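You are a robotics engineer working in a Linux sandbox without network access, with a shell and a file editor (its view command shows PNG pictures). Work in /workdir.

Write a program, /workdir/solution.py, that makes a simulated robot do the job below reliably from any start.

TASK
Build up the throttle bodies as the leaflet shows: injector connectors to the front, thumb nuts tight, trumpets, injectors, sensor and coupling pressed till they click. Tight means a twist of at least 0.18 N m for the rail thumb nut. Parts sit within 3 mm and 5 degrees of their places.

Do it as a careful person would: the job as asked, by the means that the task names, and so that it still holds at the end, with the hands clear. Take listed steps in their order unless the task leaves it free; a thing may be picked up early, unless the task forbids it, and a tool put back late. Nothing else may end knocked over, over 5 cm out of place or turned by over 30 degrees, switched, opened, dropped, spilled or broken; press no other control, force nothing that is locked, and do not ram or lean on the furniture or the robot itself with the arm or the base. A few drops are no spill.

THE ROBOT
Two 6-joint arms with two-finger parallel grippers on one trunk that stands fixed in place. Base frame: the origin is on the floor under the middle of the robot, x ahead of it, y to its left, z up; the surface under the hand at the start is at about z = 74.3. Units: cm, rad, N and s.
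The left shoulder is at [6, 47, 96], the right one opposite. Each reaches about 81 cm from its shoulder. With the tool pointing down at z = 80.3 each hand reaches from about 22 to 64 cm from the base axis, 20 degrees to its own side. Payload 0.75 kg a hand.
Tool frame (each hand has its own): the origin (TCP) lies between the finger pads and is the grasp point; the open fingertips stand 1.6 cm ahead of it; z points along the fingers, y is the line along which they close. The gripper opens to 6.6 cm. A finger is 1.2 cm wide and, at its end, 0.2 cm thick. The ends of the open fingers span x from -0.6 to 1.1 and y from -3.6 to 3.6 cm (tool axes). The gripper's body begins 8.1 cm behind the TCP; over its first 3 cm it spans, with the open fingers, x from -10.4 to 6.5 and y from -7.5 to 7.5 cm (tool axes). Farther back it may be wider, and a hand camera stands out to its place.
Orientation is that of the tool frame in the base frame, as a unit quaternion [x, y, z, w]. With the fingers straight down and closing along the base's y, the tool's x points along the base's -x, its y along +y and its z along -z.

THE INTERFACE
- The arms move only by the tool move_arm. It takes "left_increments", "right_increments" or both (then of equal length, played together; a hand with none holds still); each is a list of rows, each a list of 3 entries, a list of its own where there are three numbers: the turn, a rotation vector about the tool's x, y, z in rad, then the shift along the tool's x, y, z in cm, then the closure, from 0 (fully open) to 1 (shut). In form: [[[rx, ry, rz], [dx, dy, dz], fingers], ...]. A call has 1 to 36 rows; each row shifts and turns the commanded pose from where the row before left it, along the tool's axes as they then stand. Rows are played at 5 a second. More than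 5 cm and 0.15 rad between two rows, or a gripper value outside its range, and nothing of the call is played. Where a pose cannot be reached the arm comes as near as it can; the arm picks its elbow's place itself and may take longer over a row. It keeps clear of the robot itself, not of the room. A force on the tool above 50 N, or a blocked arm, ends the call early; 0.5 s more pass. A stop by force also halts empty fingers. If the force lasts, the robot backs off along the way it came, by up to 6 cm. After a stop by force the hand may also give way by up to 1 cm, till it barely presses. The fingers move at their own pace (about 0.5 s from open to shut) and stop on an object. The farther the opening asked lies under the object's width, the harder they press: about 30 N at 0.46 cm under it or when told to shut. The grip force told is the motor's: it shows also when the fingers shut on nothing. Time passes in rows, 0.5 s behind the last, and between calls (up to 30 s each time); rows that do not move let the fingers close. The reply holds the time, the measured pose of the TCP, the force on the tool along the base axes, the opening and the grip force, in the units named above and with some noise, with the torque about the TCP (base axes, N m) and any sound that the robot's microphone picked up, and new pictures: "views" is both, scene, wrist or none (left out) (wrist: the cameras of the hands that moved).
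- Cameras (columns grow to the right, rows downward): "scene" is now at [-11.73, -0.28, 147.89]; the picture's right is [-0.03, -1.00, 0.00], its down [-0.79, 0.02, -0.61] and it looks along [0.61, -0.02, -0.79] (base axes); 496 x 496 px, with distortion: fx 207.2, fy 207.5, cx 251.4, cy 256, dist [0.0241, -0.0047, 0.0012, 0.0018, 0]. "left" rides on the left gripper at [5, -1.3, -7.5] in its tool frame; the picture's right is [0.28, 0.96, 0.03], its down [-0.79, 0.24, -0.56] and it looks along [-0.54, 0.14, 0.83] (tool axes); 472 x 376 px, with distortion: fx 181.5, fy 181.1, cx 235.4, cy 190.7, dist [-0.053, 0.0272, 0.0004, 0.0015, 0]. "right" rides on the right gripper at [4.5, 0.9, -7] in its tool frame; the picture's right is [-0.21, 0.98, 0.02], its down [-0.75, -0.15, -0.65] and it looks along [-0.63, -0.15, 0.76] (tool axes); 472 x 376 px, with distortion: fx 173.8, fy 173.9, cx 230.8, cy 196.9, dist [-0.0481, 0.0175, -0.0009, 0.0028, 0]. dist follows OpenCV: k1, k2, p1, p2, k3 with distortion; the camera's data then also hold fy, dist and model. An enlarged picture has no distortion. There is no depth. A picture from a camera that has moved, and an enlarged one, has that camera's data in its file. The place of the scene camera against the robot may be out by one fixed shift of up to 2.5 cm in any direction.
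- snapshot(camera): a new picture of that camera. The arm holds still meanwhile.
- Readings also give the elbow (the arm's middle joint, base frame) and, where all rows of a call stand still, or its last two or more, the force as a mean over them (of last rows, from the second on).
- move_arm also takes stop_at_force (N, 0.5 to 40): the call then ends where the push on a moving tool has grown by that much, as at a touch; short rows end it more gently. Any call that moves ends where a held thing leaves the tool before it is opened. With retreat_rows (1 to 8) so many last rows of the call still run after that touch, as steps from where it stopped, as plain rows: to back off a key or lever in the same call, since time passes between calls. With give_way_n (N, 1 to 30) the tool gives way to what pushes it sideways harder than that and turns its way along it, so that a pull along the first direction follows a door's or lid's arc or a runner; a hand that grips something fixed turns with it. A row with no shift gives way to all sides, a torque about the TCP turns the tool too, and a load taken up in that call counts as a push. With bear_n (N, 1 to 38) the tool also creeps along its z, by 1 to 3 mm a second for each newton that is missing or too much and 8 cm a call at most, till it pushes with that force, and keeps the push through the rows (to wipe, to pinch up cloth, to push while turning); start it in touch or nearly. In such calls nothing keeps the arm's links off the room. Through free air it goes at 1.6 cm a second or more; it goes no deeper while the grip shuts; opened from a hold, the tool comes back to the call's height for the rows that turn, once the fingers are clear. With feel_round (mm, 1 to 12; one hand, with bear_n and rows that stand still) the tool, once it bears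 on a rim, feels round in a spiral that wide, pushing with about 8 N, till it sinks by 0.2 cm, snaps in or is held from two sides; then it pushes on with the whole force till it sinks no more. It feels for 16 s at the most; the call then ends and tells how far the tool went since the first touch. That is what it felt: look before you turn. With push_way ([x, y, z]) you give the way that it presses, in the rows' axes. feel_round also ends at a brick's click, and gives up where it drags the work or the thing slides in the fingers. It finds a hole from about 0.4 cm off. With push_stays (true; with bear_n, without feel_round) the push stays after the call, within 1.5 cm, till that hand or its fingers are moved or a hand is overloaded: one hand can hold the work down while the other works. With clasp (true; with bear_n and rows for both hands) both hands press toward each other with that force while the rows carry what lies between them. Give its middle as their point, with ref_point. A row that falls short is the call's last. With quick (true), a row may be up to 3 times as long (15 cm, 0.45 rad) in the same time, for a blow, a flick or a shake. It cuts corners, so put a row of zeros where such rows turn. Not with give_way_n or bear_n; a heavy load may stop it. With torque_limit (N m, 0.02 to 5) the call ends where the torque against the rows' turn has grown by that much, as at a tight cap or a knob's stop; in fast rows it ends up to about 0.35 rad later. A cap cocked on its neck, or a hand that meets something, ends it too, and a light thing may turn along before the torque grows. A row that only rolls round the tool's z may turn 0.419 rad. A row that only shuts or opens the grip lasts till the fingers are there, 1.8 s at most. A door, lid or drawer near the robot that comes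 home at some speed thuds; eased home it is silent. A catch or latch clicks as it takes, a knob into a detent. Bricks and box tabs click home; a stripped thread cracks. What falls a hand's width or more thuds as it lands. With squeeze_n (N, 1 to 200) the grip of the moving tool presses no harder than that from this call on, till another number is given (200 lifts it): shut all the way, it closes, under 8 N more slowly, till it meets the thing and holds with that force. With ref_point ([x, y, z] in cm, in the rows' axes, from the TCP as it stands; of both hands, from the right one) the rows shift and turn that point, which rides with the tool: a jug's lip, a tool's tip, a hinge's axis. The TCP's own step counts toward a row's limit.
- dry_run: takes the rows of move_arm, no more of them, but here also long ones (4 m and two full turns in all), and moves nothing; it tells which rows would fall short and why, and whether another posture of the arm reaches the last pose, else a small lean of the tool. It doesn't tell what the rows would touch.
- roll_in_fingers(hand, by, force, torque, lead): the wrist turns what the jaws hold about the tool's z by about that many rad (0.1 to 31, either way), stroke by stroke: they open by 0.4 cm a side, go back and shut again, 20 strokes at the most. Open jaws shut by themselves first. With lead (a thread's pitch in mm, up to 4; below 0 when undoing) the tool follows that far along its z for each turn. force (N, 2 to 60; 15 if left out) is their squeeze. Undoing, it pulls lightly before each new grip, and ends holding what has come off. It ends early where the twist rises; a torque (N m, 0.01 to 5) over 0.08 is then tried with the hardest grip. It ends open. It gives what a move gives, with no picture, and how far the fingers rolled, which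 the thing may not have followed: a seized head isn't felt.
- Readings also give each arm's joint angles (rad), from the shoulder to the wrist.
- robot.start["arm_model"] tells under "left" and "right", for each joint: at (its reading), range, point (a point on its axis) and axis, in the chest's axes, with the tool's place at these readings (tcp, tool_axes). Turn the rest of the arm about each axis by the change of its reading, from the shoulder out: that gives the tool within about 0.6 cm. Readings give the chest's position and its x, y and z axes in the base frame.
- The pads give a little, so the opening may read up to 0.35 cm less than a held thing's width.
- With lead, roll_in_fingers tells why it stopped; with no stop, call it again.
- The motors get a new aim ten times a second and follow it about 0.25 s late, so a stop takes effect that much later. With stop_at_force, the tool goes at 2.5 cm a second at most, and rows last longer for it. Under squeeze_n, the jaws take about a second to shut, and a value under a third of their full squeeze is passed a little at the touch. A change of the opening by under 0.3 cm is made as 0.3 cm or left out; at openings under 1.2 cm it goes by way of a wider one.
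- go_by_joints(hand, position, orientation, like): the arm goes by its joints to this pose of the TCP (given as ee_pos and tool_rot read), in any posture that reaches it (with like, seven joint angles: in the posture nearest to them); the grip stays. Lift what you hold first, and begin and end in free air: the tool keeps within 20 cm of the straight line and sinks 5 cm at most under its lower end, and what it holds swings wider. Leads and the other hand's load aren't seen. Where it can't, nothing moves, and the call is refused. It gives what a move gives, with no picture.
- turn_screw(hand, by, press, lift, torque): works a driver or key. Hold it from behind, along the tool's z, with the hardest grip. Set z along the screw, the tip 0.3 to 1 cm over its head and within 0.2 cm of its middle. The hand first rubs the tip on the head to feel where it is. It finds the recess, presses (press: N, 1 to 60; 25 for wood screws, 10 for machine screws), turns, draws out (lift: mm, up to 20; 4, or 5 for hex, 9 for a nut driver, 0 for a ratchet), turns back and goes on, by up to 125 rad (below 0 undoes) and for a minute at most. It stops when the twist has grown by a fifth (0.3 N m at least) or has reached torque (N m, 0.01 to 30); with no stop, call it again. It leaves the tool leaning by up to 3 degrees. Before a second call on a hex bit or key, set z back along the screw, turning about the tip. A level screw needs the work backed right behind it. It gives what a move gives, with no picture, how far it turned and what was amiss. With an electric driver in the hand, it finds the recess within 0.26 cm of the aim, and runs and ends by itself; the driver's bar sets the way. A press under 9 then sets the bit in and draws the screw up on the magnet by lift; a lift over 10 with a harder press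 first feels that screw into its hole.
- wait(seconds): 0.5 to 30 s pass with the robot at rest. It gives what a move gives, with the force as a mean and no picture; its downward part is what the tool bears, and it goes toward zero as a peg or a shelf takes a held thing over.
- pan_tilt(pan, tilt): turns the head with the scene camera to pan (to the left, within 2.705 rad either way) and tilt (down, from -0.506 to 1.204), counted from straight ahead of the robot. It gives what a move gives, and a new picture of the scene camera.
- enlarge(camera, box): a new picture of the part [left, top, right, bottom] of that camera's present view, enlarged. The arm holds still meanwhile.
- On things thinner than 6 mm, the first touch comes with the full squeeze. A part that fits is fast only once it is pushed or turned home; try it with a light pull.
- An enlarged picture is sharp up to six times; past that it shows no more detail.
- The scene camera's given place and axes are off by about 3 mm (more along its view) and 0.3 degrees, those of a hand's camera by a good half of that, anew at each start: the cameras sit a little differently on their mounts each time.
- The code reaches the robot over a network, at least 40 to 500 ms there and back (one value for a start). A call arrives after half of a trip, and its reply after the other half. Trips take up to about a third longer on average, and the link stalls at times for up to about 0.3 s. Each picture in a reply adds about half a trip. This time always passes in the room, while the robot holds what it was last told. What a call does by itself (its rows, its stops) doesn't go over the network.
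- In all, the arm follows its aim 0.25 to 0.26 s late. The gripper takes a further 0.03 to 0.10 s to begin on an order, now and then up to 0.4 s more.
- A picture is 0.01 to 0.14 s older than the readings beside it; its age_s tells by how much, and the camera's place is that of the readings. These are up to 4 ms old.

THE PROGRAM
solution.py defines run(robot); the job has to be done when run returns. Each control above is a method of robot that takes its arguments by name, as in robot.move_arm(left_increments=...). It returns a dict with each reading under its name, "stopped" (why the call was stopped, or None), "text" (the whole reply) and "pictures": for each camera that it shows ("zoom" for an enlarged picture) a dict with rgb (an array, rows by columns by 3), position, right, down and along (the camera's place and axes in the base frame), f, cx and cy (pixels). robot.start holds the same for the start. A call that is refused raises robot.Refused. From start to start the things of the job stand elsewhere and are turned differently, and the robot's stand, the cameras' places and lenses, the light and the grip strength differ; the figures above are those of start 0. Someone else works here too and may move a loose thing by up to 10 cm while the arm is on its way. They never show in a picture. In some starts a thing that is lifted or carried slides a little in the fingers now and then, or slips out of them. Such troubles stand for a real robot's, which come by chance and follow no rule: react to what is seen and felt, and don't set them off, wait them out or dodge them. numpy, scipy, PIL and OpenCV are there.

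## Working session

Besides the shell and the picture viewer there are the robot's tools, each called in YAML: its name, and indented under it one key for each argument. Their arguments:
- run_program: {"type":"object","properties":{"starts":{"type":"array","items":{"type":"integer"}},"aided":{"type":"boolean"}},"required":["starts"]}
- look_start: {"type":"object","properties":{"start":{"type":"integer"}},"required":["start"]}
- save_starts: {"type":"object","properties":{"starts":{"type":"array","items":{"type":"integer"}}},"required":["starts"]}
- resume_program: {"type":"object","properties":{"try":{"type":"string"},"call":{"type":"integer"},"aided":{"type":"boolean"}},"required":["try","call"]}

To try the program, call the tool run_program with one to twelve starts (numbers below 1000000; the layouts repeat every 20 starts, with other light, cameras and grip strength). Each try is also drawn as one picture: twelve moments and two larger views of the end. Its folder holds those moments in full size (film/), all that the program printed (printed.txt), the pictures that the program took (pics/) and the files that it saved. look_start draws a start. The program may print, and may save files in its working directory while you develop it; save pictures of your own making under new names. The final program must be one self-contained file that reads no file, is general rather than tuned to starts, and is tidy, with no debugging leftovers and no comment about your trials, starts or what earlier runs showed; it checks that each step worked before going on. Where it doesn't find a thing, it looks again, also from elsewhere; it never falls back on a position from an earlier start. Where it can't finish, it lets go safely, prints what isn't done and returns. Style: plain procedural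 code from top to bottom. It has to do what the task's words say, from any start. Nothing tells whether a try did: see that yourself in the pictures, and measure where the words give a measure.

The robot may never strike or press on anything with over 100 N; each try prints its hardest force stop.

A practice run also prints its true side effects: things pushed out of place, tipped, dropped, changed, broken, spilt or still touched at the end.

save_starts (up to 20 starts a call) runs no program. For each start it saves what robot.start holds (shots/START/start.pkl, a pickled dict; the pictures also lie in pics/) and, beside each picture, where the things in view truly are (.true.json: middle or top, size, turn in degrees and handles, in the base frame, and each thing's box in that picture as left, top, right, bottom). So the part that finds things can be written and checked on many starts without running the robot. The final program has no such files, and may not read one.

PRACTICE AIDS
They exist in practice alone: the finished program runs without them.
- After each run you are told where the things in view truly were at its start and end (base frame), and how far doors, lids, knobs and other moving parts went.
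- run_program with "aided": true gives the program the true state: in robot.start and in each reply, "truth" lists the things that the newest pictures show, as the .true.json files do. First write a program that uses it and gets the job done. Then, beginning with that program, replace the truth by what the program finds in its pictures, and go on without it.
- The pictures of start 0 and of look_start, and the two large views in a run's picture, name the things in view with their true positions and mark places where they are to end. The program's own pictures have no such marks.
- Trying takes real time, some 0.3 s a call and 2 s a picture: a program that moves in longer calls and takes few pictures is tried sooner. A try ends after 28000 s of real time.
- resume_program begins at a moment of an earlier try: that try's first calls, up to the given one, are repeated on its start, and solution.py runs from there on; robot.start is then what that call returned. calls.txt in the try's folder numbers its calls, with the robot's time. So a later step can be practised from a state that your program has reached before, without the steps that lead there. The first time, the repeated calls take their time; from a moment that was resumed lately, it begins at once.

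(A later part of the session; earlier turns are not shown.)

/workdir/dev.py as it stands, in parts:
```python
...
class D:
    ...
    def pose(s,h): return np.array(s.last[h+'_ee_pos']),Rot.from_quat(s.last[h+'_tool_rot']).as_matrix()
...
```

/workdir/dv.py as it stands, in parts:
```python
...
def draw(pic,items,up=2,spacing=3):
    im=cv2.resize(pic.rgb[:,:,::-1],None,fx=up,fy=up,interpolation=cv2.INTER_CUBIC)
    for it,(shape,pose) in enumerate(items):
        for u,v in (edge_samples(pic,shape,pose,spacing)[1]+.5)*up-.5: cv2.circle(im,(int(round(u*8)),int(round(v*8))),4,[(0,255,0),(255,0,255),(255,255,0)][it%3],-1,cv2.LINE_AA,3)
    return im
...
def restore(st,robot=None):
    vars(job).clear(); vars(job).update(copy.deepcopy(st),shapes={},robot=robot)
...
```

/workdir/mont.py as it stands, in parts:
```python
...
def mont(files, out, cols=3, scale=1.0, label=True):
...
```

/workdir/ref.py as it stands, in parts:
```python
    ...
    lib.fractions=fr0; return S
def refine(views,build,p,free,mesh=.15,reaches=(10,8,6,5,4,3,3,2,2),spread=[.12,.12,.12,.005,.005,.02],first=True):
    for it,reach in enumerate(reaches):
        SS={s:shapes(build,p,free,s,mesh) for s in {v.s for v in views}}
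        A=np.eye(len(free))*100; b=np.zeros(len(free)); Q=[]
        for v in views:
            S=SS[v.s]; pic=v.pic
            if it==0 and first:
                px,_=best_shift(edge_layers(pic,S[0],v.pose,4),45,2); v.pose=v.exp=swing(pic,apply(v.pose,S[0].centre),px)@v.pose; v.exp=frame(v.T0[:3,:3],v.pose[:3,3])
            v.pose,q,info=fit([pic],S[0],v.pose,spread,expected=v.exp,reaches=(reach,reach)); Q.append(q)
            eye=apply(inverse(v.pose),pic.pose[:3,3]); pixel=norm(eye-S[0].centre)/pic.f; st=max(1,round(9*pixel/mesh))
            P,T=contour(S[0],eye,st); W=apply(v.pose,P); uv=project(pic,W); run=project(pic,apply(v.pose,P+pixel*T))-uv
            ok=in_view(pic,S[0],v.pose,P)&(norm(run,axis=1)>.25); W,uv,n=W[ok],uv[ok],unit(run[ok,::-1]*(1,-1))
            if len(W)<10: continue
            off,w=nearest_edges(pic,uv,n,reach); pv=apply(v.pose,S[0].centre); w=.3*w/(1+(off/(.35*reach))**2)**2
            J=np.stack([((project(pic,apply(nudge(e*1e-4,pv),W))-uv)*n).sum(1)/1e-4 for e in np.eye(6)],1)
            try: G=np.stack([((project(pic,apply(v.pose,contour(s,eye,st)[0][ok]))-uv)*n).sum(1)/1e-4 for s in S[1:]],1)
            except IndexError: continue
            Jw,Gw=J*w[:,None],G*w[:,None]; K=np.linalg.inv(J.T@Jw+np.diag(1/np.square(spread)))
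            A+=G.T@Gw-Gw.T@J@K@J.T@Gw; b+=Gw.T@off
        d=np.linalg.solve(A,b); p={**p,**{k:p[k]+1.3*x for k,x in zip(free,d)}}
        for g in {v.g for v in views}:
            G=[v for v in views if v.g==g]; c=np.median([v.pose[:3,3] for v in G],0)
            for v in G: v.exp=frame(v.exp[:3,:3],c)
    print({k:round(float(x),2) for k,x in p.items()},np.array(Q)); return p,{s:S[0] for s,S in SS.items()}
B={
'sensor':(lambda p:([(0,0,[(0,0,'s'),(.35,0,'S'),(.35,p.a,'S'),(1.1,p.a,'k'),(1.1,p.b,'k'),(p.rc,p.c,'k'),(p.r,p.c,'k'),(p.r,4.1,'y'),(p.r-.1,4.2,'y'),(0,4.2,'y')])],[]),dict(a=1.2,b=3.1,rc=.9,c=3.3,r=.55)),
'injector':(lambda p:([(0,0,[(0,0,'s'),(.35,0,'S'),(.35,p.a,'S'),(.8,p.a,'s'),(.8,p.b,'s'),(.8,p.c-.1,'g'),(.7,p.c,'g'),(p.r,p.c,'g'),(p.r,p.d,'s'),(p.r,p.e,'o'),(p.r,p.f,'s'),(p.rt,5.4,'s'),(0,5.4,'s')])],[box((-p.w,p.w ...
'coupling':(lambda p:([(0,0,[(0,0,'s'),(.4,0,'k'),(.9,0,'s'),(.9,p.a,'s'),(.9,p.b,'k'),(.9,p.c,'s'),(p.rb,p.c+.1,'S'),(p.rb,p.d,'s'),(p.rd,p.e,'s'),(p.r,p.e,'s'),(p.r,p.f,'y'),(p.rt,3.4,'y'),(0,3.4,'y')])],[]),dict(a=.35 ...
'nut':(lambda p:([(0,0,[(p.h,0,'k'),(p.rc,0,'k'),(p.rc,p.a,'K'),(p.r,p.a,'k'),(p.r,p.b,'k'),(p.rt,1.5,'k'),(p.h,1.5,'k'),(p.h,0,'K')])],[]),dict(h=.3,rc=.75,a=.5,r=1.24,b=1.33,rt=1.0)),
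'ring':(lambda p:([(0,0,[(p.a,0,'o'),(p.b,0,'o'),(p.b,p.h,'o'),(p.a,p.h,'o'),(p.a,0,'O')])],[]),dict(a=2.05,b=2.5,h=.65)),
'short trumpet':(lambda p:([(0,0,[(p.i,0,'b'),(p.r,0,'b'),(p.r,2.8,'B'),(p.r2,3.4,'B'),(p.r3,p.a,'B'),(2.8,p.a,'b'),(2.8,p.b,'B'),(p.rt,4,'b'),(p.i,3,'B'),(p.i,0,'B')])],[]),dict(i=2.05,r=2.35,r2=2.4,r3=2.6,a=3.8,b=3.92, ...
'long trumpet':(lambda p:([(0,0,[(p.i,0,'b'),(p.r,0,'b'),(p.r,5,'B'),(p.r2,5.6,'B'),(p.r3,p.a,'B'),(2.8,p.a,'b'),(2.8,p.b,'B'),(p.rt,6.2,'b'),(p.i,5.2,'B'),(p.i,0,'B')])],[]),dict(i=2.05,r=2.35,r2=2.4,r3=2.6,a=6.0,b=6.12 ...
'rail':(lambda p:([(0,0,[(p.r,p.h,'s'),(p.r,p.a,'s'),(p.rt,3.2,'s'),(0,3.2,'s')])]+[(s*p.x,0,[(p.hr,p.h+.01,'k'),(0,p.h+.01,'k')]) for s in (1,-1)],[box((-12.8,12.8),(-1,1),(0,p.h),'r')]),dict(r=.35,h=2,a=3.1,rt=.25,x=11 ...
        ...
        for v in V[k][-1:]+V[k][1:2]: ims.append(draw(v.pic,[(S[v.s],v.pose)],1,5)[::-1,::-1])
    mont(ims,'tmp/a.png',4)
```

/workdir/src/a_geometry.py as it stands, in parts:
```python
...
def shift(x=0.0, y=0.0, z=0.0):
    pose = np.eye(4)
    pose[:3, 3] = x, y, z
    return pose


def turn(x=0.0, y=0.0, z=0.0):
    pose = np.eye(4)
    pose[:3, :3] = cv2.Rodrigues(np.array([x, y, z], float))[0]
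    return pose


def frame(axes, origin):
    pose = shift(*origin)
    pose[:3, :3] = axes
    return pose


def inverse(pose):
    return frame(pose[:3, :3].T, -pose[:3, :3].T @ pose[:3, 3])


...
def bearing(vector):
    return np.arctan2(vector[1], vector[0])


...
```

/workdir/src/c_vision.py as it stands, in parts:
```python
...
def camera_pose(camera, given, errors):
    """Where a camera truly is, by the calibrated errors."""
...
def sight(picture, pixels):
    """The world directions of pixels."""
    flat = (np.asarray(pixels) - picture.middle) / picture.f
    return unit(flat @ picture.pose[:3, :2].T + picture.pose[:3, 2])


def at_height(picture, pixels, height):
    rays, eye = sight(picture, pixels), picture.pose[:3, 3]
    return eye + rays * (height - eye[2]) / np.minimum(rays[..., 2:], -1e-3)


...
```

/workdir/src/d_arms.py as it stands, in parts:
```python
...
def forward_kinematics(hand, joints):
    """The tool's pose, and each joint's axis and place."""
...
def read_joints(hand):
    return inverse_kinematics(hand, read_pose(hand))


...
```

View /workdir/tmp/a.png

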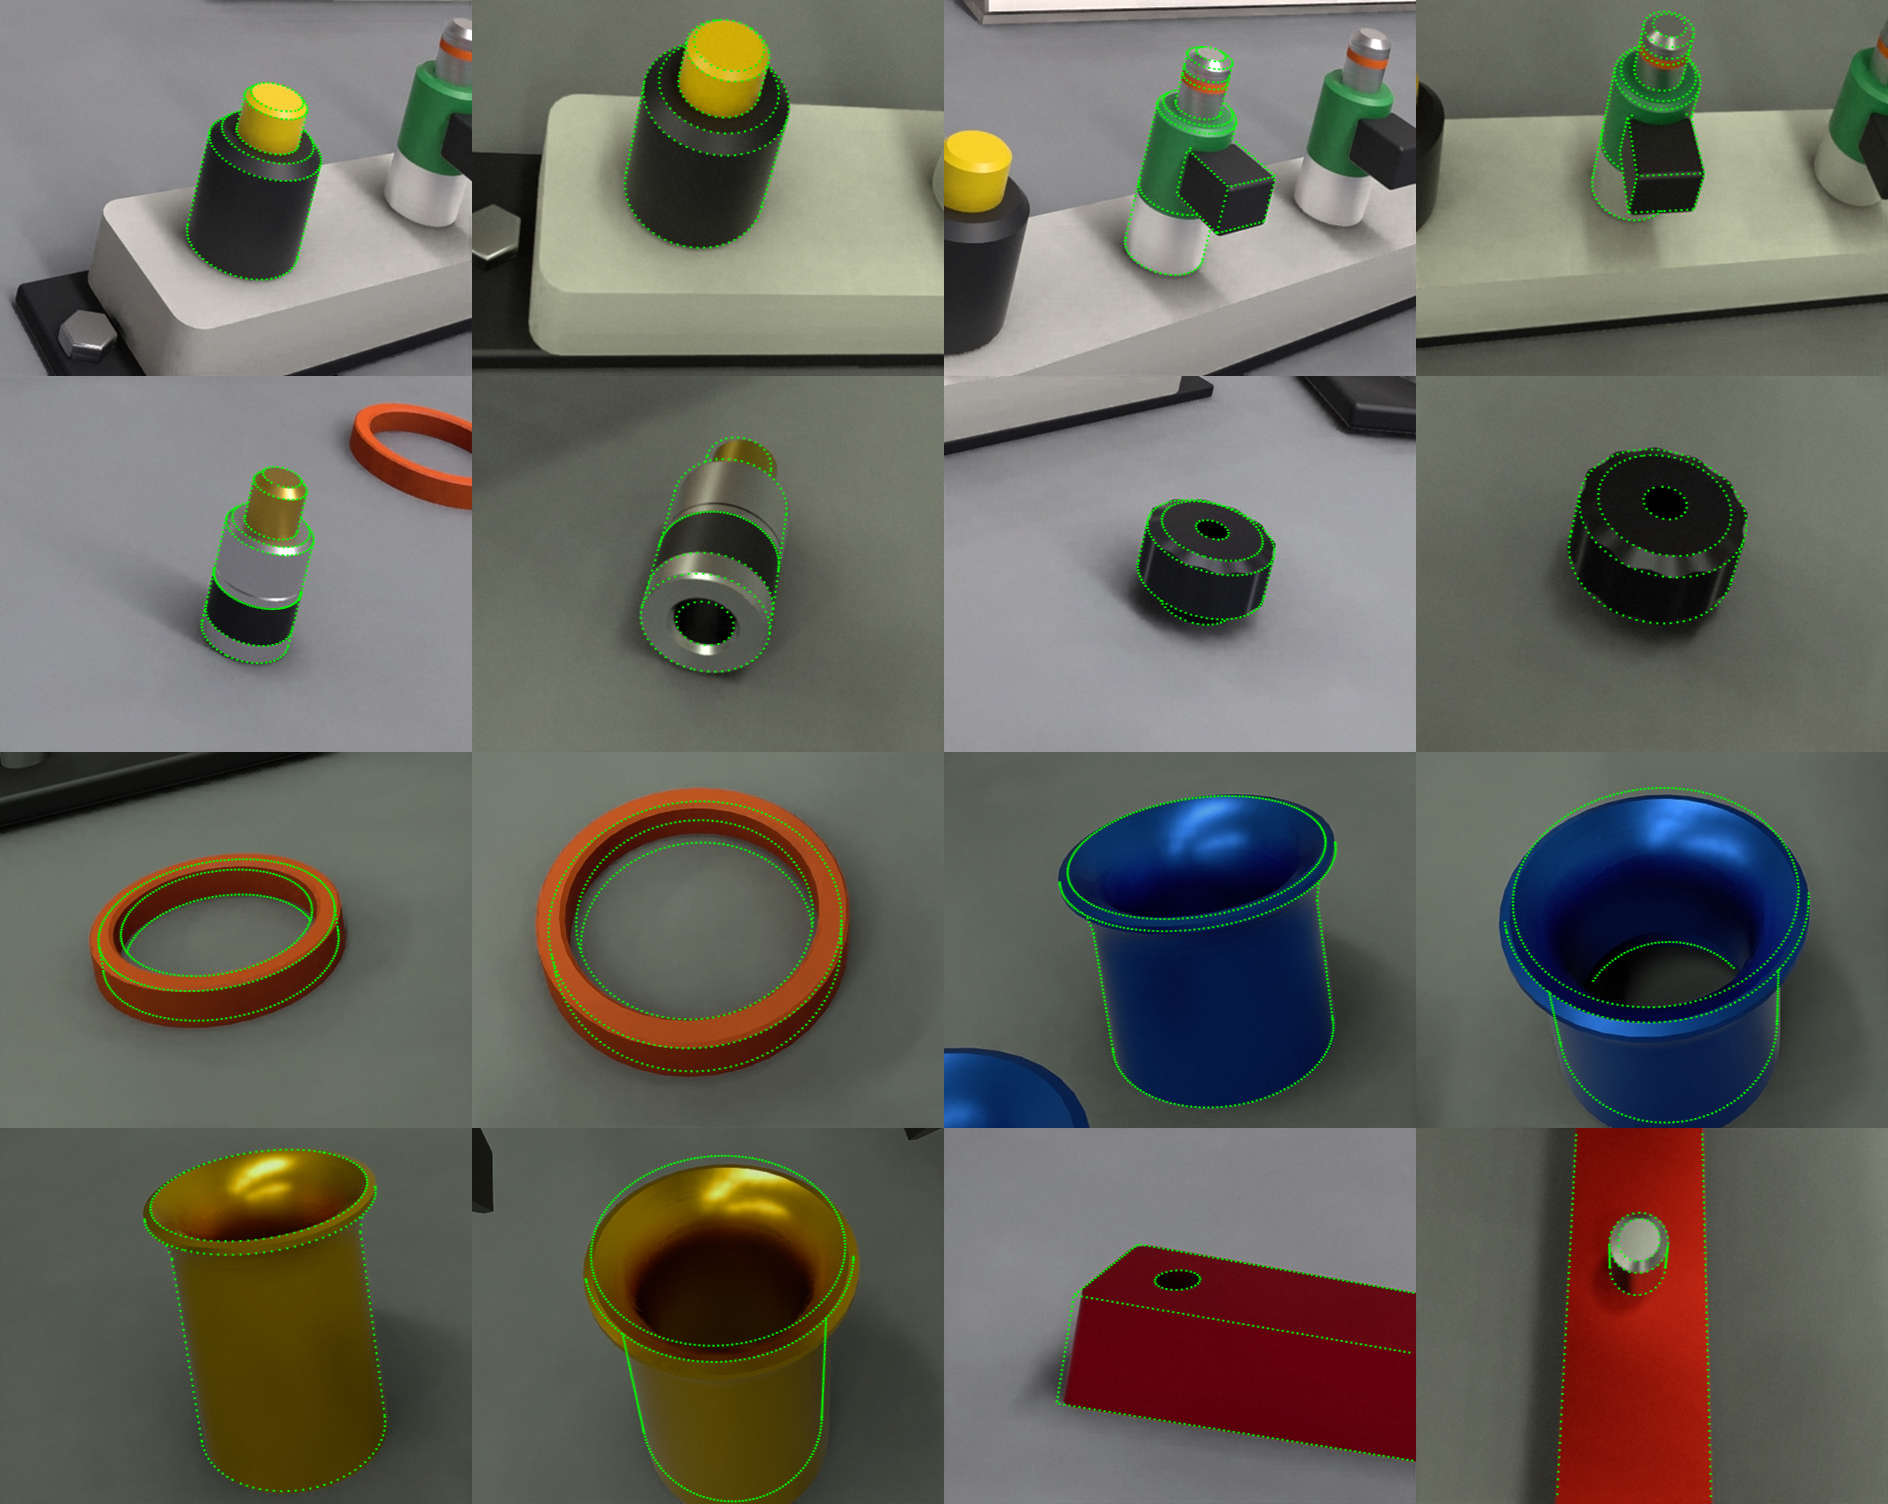

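```bash
cd /workdir && python3 - <<'E'
s=open('ref.py').read()
s=s.replace("reaches=(10,8,6,5,4,3,3,2,2),spread=[.12,.12,.12,","reaches=(10,8,8,6,6,5,4,4,3,3,2,2),spread=[.15,.15,.15,")
s=s.replace("v.exp=frame(v.T0[:3,:3],v.pose[:3,3])","v.exp=frame(v.T0[:3,:3],v.pose[:3,3]); v.pose=fit([pic],S[0],v.exp,np.array(spread)*[5,5,5,1,1,1],reaches=(24,20,16,12))[0]; v.exp=frame(v.T0[:3,:3],v.pose[:3,3])")
s=s.replace("c=4.2,r=.42,d=4.75,e=4.95,f=5.25,rt=.28,w=.5,y=-1.9,z0=3.0,z1=4.0","c=4.2,r=.45,d=4.7,e=4.95,f=5.2,rt=.3,w=.55,y=-1.9,z0=2.8,z1=3.8").replace("a=2.05,b=2.5,h=.65","a=2.08,b=2.5,h=.7").replace("i=2.05,r=2.35","i=2.05,j=1.7,r=2.35").replace("(p.i,3,'B')","(p.j,3,'B'),(p.j,p.s,'b'),(2.05,p.s,'B')").replace("(p.i,5.2,'B')","(p.j,5.2,'B'),(p.j,p.s,'b'),(2.05,p.s,'B')").replace("j=1.7","j=1.7,s=1.2").replace("p.i,","2.05,").replace("i=2.05,","")
s=s.replace("    print({k","    print(np.array([v.pose[:3,3]-v.T0[:3,3] for v in views]).T)\n    print({k")
s=s.replace("mont(ims,'tmp/a.png',4)","mont(ims,'tmp/a.png',4,.8)")
open('ref.py','w').write(s)
E
rm tmp/a.png; python3 ref.py injector ring 'short trumpet' 'long trumpet'
```

```text
injector
[[ 0.47  0.52  0.42  0.49  0.6   0.61 -0.58 -0.56 -0.57 -0.7  -0.7 ]
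 [-0.04  0.02  0.03  0.01  0.06 -0.08  0.24  0.27  0.26  0.58  0.22]
 [ 0.38  0.25  0.25  0.34  0.41  0.37  0.23  0.18  0.28  0.16  0.19]]
{'a': 1.2, 'b': 2.38, 'c': 4.19, 'r': 0.45, 'd': 4.8, 'e': 4.97, 'f': 5.24, 'rt': 0.3, 'w': 0.58, 'y': -1.89, 'z0': 2.83, 'z1': 3.73} [0.69 0.76 0.67 0.76 0.7  0.71 0.73 0.6  0.7  0.57 0.74]
ring
[[ 0.05 -0.04  0.04 -0.09 -0.08 -0.21]
 [ 0.36  0.24  0.23  0.27  0.25  0.21]
 [ 0.2   0.23  0.26  0.25  0.25  0.03]]
{'a': 2.45, 'b': 2.99, 'h': 0.92} [0.31 0.19 0.24 0.04 0.08 0.23]
short trumpet
[[-0.89 -0.93 -0.88 -0.91 -0.93 -1.01]
 [-0.41 -0.25 -0.24 -0.24 -0.38 -0.21]
 [ 0.52  0.34  0.38  0.34  0.27  0.31]]
{'j': 1.71, 's': 0.92, 'r': 2.32, 'r2': 2.41, 'r3': 2.6, 'a': 3.8, 'b': 3.89, 'rt': 2.6} [0.23 0.93 0.81 0.71 0.84 0.69]
long trumpet
[[-1.27 -1.44 -1.21 -1.3  -1.41 -1.37]
 [-0.23 -0.21 -0.17 -0.17 -0.33 -0.15]
 [ 0.87  0.7   0.61  0.5   0.45  0.43]]
{'j': 1.7, 's': 0.51, 'r': 2.3, 'r2': 2.44, 'r3': 2.6, 'a': 6.0, 'b': 6.1, 'rt': 2.6} [0.58 0.59 0.49 0.64 0.63 0.61]
```

View /workdir/tmp/a.png

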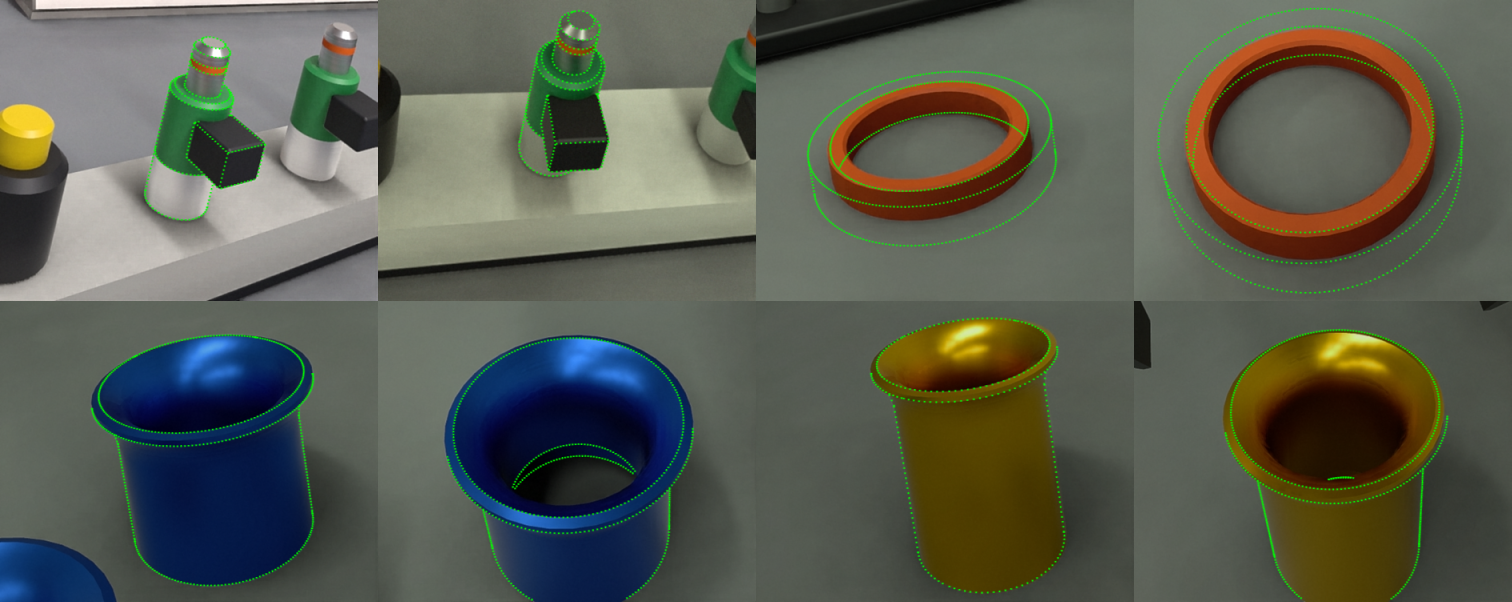

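```bash
cd /workdir && sed -i 's/b+=Gw.T@off$/b+=Gw.T@off-Gw.T@J@K@(Jw.T@off+step_of(v.exp@inverse(v.pose),pv)\/np.square(spread))/; s/1.3\*x/x/' ref.py && cat > t24.py <<'E'
from ref import *
o=pickle.load(open('runs/010_start18/out.pkl','rb')); restore(o['state'])
V=[Record(pic=p,pose=shift(0,.25,.2)@T0,T0=T0,s=1.,g=0) for (k,T0),p,r in o['pics'] if k=='ring' and p.camera!='scene']
for v in V: v.exp=v.pose
p,S=refine(V,*B['ring'],list('abh'),mesh=.25,first=False); ims=[draw(V[1].pic,[(S[1.],V[1].pose)],1,5)]
def bank(p):
    BODY=[(p.fr,p.ph,'s'),(p.fr,p.fz,'s'),(2.5,p.fz+.15,'S'),(2.5,p.bz,'s'),(2.4,p.bz+.1,'S'),(p.nr,p.bz+.1,'S'),(p.nr,p.nz,'s'),(p.nr-.12,p.nz2,'S'),(p.ir,p.nz2,'s'),(p.ir,5.0,'S'),(0,5.0,'s')]
    SOCKET=[(p.sr,p.ph,'s'),(p.sr,p.sz,'s'),(p.hr,p.sz,'s'),(p.hr,2.5,'S'),(0,2.5,'s')]
    POST=[(.7,p.ph,'s'),(.7,p.pz,'s'),(p.tr,p.pz,'S'),(p.tr,p.tz,'s'),(0,p.tz,'s')]
    return ([(x,p.by,BODY) for x in BODY_X]+[(x,p.sy,SOCKET) for x in BODY_X]+[(p.ex,p.ey,SOCKET)]+[(s*p.px,p.sy,POST) for s in (1,-1)],[box((-15,15),(-p.W,p.W),(0,p.ph),'k')]+PLANS['bank'][1][1:])
P=dict(fr=2.7,ph=1.,fz=1.35,bz=6.4,nr=2.,nz=8.06,nz2=8.2,ir=1.62,sr=1.2,sz=3.8,hr=.36,pz=7.,tr=.25,tz=10.4,by=2.2,sy=-3.4,ex=-13.,ey=3.,px=11.5,W=6.)
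V=[]
for v in pickle.load(open('tmp/V.pkl','rb'))[0]:
    if v['q']>.66 and v['c']!='scene' and len(V)<70:
        q=v['pic']; C=v['C'].copy(); C[:3,3]/=v['s']
        V.append(Record(pic=Record(rgb=q['rgb'],f=q['f'],middle=np.array([q['cx'],q['cy']]),pose=inverse(C@shift(z=.3)),maps={},screens=[]),pose=np.eye(4),exp=np.eye(4),T0=np.eye(4),s=1.,g=len(V)))
import io,contextlib
with contextlib.redirect_stdout(io.StringIO()): p,S=refine(V,bank,P,list(P),mesh=.4,reaches=(3,3,2,2,2),spread=[1,1,1,.1,.1,.1],first=False)
print({k:round(float(x),2) for k,x in p.items()})
v=min(V,key=lambda v:norm(v.pic.pose[:3,3])/v.pic.f); ims.append(draw(v.pic,[(S[1.],v.pose)],2,6))
o=pickle.load(open('runs/009_start18/out.pkl','rb')); restore(o['state'])
ims+=[p.rgb[:,:,::-1] for t,p,r in o['pics'][:5]]
cv2.imwrite('tmp/b.png',ims[1]); mont(ims[:1]+ims[2:],'tmp/a.png',3)
E
rm tmp/a.png; python3 t24.py
```

```text
[[ 0.07  0.04 -0.    0.06  0.07  0.  ]
 [ 0.38  0.33  0.38  0.3   0.27  0.32]
 [ 0.19  0.22  0.31  0.21  0.22  0.13]]
{'a': 2.05, 'b': 2.52, 'h': 0.68} [0.94 0.86 0.86 0.77 0.77 0.81]
{'fr': 2.68, 'ph': 1.04, 'fz': 1.34, 'bz': 6.45, 'nr': 1.98, 'nz': 8.09, 'nz2': 8.21, 'ir': 1.62, 'sr': 1.22, 'sz': 3.82, 'hr': 0.36, 'pz': 7.03, 'tr': 0.21, 'tz': 10.4, 'by': 2.18, 'sy': -3.37, 'ex': -13.01, 'ey': 2.97, 'px': 11.46, 'W': 5.92}
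```

View /workdir/tmp/a.png

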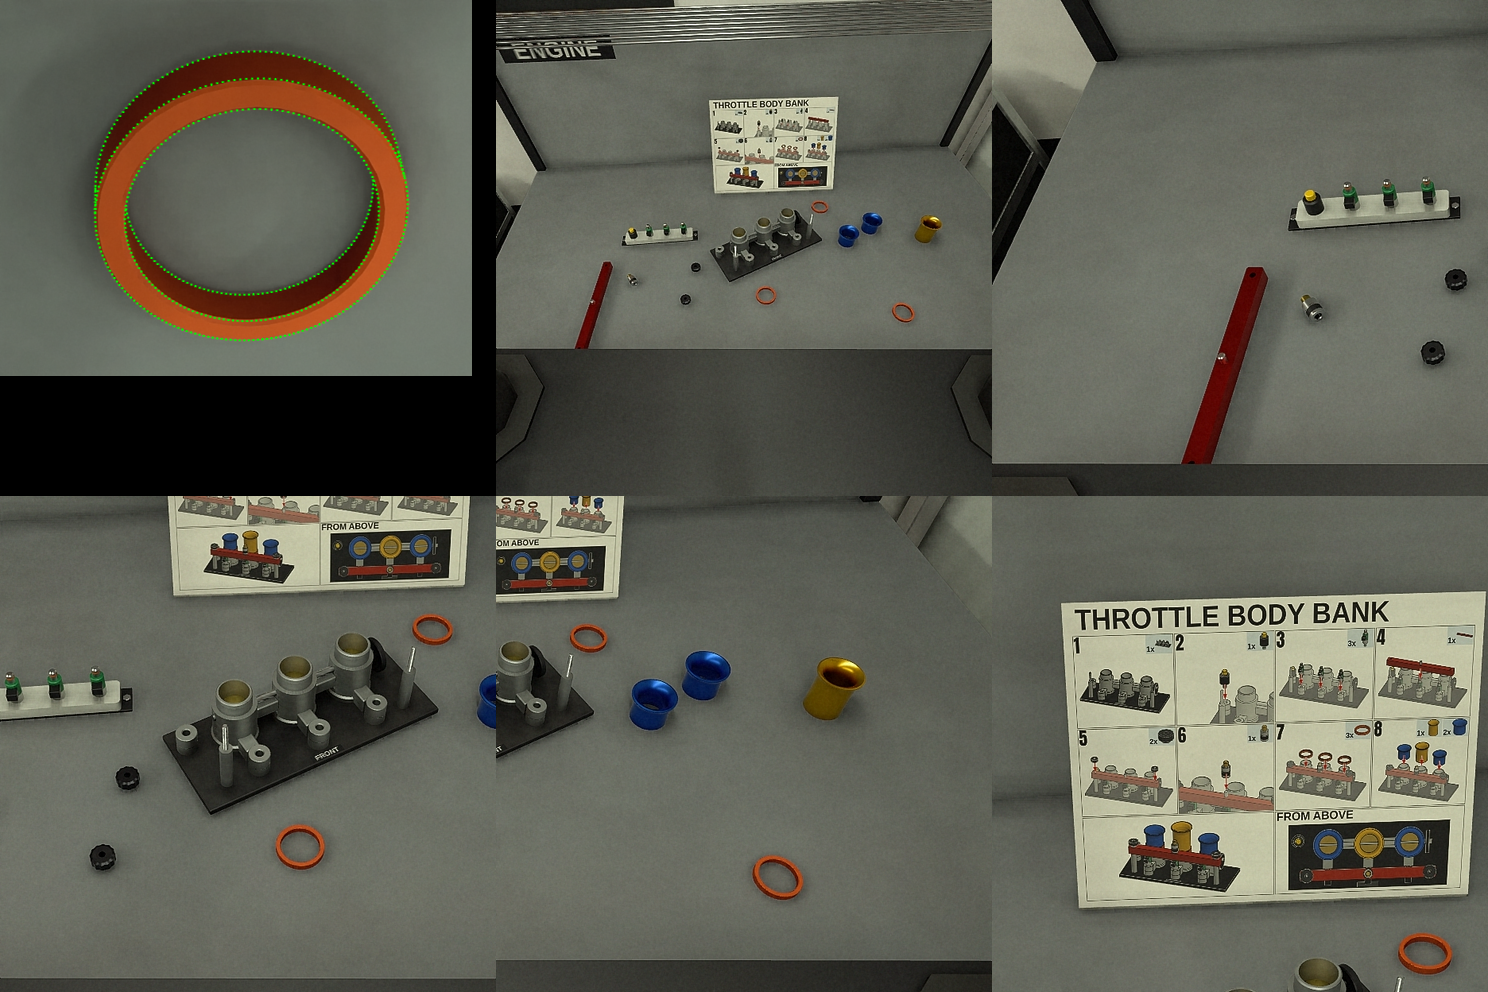

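```bash
cd /workdir && cat > t25.py <<'E'
from ref import *
o=pickle.load(open('runs/009_start18/out.pkl','rb')); restore(o['state'])
p=o['pics'][0][1]; print('deck',at_height(p,np.array([[100,349.],[400,349]]),83.3-1.5),at_height(p,np.array([[100,349.]]),job.table),'table corners',at_height(p,np.array([[42,172.],[445,148],[0,258],[495,205]]),job.table),job.table)
print('shelf ray',p.pose[:3,3],sight(p,[250,15.]))
p=o['pics'][1][1]; p.pose=camera_pose('scene',p.given,job.errors['scene'])
W=at_height(p,np.array([[1297-992,213.],[1449-992,203],[1446-992,187]]),job.table+1.8); print(W)
T=shift(*((W[0]+W[2])/2)[:2],job.table)@turn(z=bearing(W[1]-W[0]))
def rack(p): return [],[box((-p.a,p.a),(-p.b,p.b),(p.h0,p.h),'w'),box((-p.c,p.c),(-p.d,p.d),(0,p.h0),'k')]
V=[Record(pic=p,pose=T,T0=T,exp=T,s=1.,g=0)]
P=dict(a=9.6,b=1.7,h0=.3,h=1.8,c=11.2,d=1.7)
q,S=refine(V,rack,P,['a','b','h0','c','d'],mesh=.4,reaches=(6,5,4,4,3,3,2,2),spread=[1,1,.05,.003,.003,.1],first=False)
print(V[0].pose[:3,3]-job.bank.pose[:3,3]+[52.6,-5.7,0])
L=pickle.load(open('runs/008_start18/log.pkl','rb')); h='left'
for l in [l for l in L if l['kind']=='move' and l['h']==h][-3:]+[l for l in L if l['kind']=='move' and l['h']==h][8:12]:
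    job.reply=r=l['r']; q=read_joints(h); T,ax,pl=forward_kinematics(h,q)
    print((q*1000).round(1),(np.array(r[h+'_joint angles'])[[0,1,3,4,5,6]]*[-1,1,1,-1,1,-1]-q)*1000,r[h+'_ee_pos'],r[h+'_elbow'],pl[2]-r[h+'_elbow'])
E
python3 t25.py
```

```text
deck [[ 16.96  30.08  81.8 ]
 [ 17.01 -30.58  81.8 ]] [[21.27 34.64 71.72]] table corners [[ 86.71  73.32  71.72]
 [101.37 -74.82  71.72]
 [ 48.09  70.34  71.72]
 [ 69.9  -79.51  71.72]] 71.72082776627639
shelf ray [-11.45   0.01 148.23] [ 0.96 -0.   -0.28]
[[52.99 35.26 73.52]
 [54.55 16.03 73.52]
 [57.34 16.69 73.52]]
[[-0.79]
 [-0.15]
 [-0.01]]
{'a': 9.66, 'b': 1.82, 'h0': 0.36, 'h': 1.8, 'c': 10.95, 'd': 1.51} [0.83]
[56.39 25.28 -0.01]
[-426.9  994.5  765.9  101.6 1034.7  158.1] [-1.08  3.55 -2.94 -0.65  2.26  2.92] [65.61, 21.8, 82.94] [31.89, 35.2, 107.3] [-0.02  0.03  0.02]
[-426.8  995.8  763.1  101.2 1038.1  158.6] [-1.23  2.19 -0.14 -0.15 -1.1   2.36] [65.6, 21.81, 82.93] [31.89, 35.2, 107.3] [-0.    0.03 -0.02]
[-426.8  995.8  763.1  101.2 1038.1  158.6] [-1.23  2.19 -0.14 -0.15 -1.1   2.36] [65.6, 21.81, 82.93] [31.89, 35.2, 107.3] [-0.    0.03 -0.02]
[-423.5 1014.5  741.1   96.9 1053.2  167.6] [-0.48  3.46 -3.05  1.1   0.83  0.45] [65.66, 21.95, 82.41] [32.09, 35.2, 106.69] [0.02 0.03 0.05]
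[-424.  1013.3  742.8   91.5 1049.9  164.9] [-0.02  2.72 -2.84 -0.49 -0.86  3.06] [65.64, 21.82, 82.44] [32.09, 35.2, 106.69] [0.01 0.02 0.09]
[-423.8 1012.2  730.1   87.8 1051.   169.6] [-0.2   1.84 -2.13  1.25 -0.04 -1.58] [65.89, 21.65, 82.96] [32.09, 35.19, 106.79] [-0.    0.04  0.02]
[-428.7 1012.   732.7   89.  1036.8  155.8] [-0.34  4.05 -6.7   2.02  3.23 -0.81] [65.96, 21.28, 82.98] [32.0, 35.11, 106.69] [ 0.03 -0.    0.13]
```

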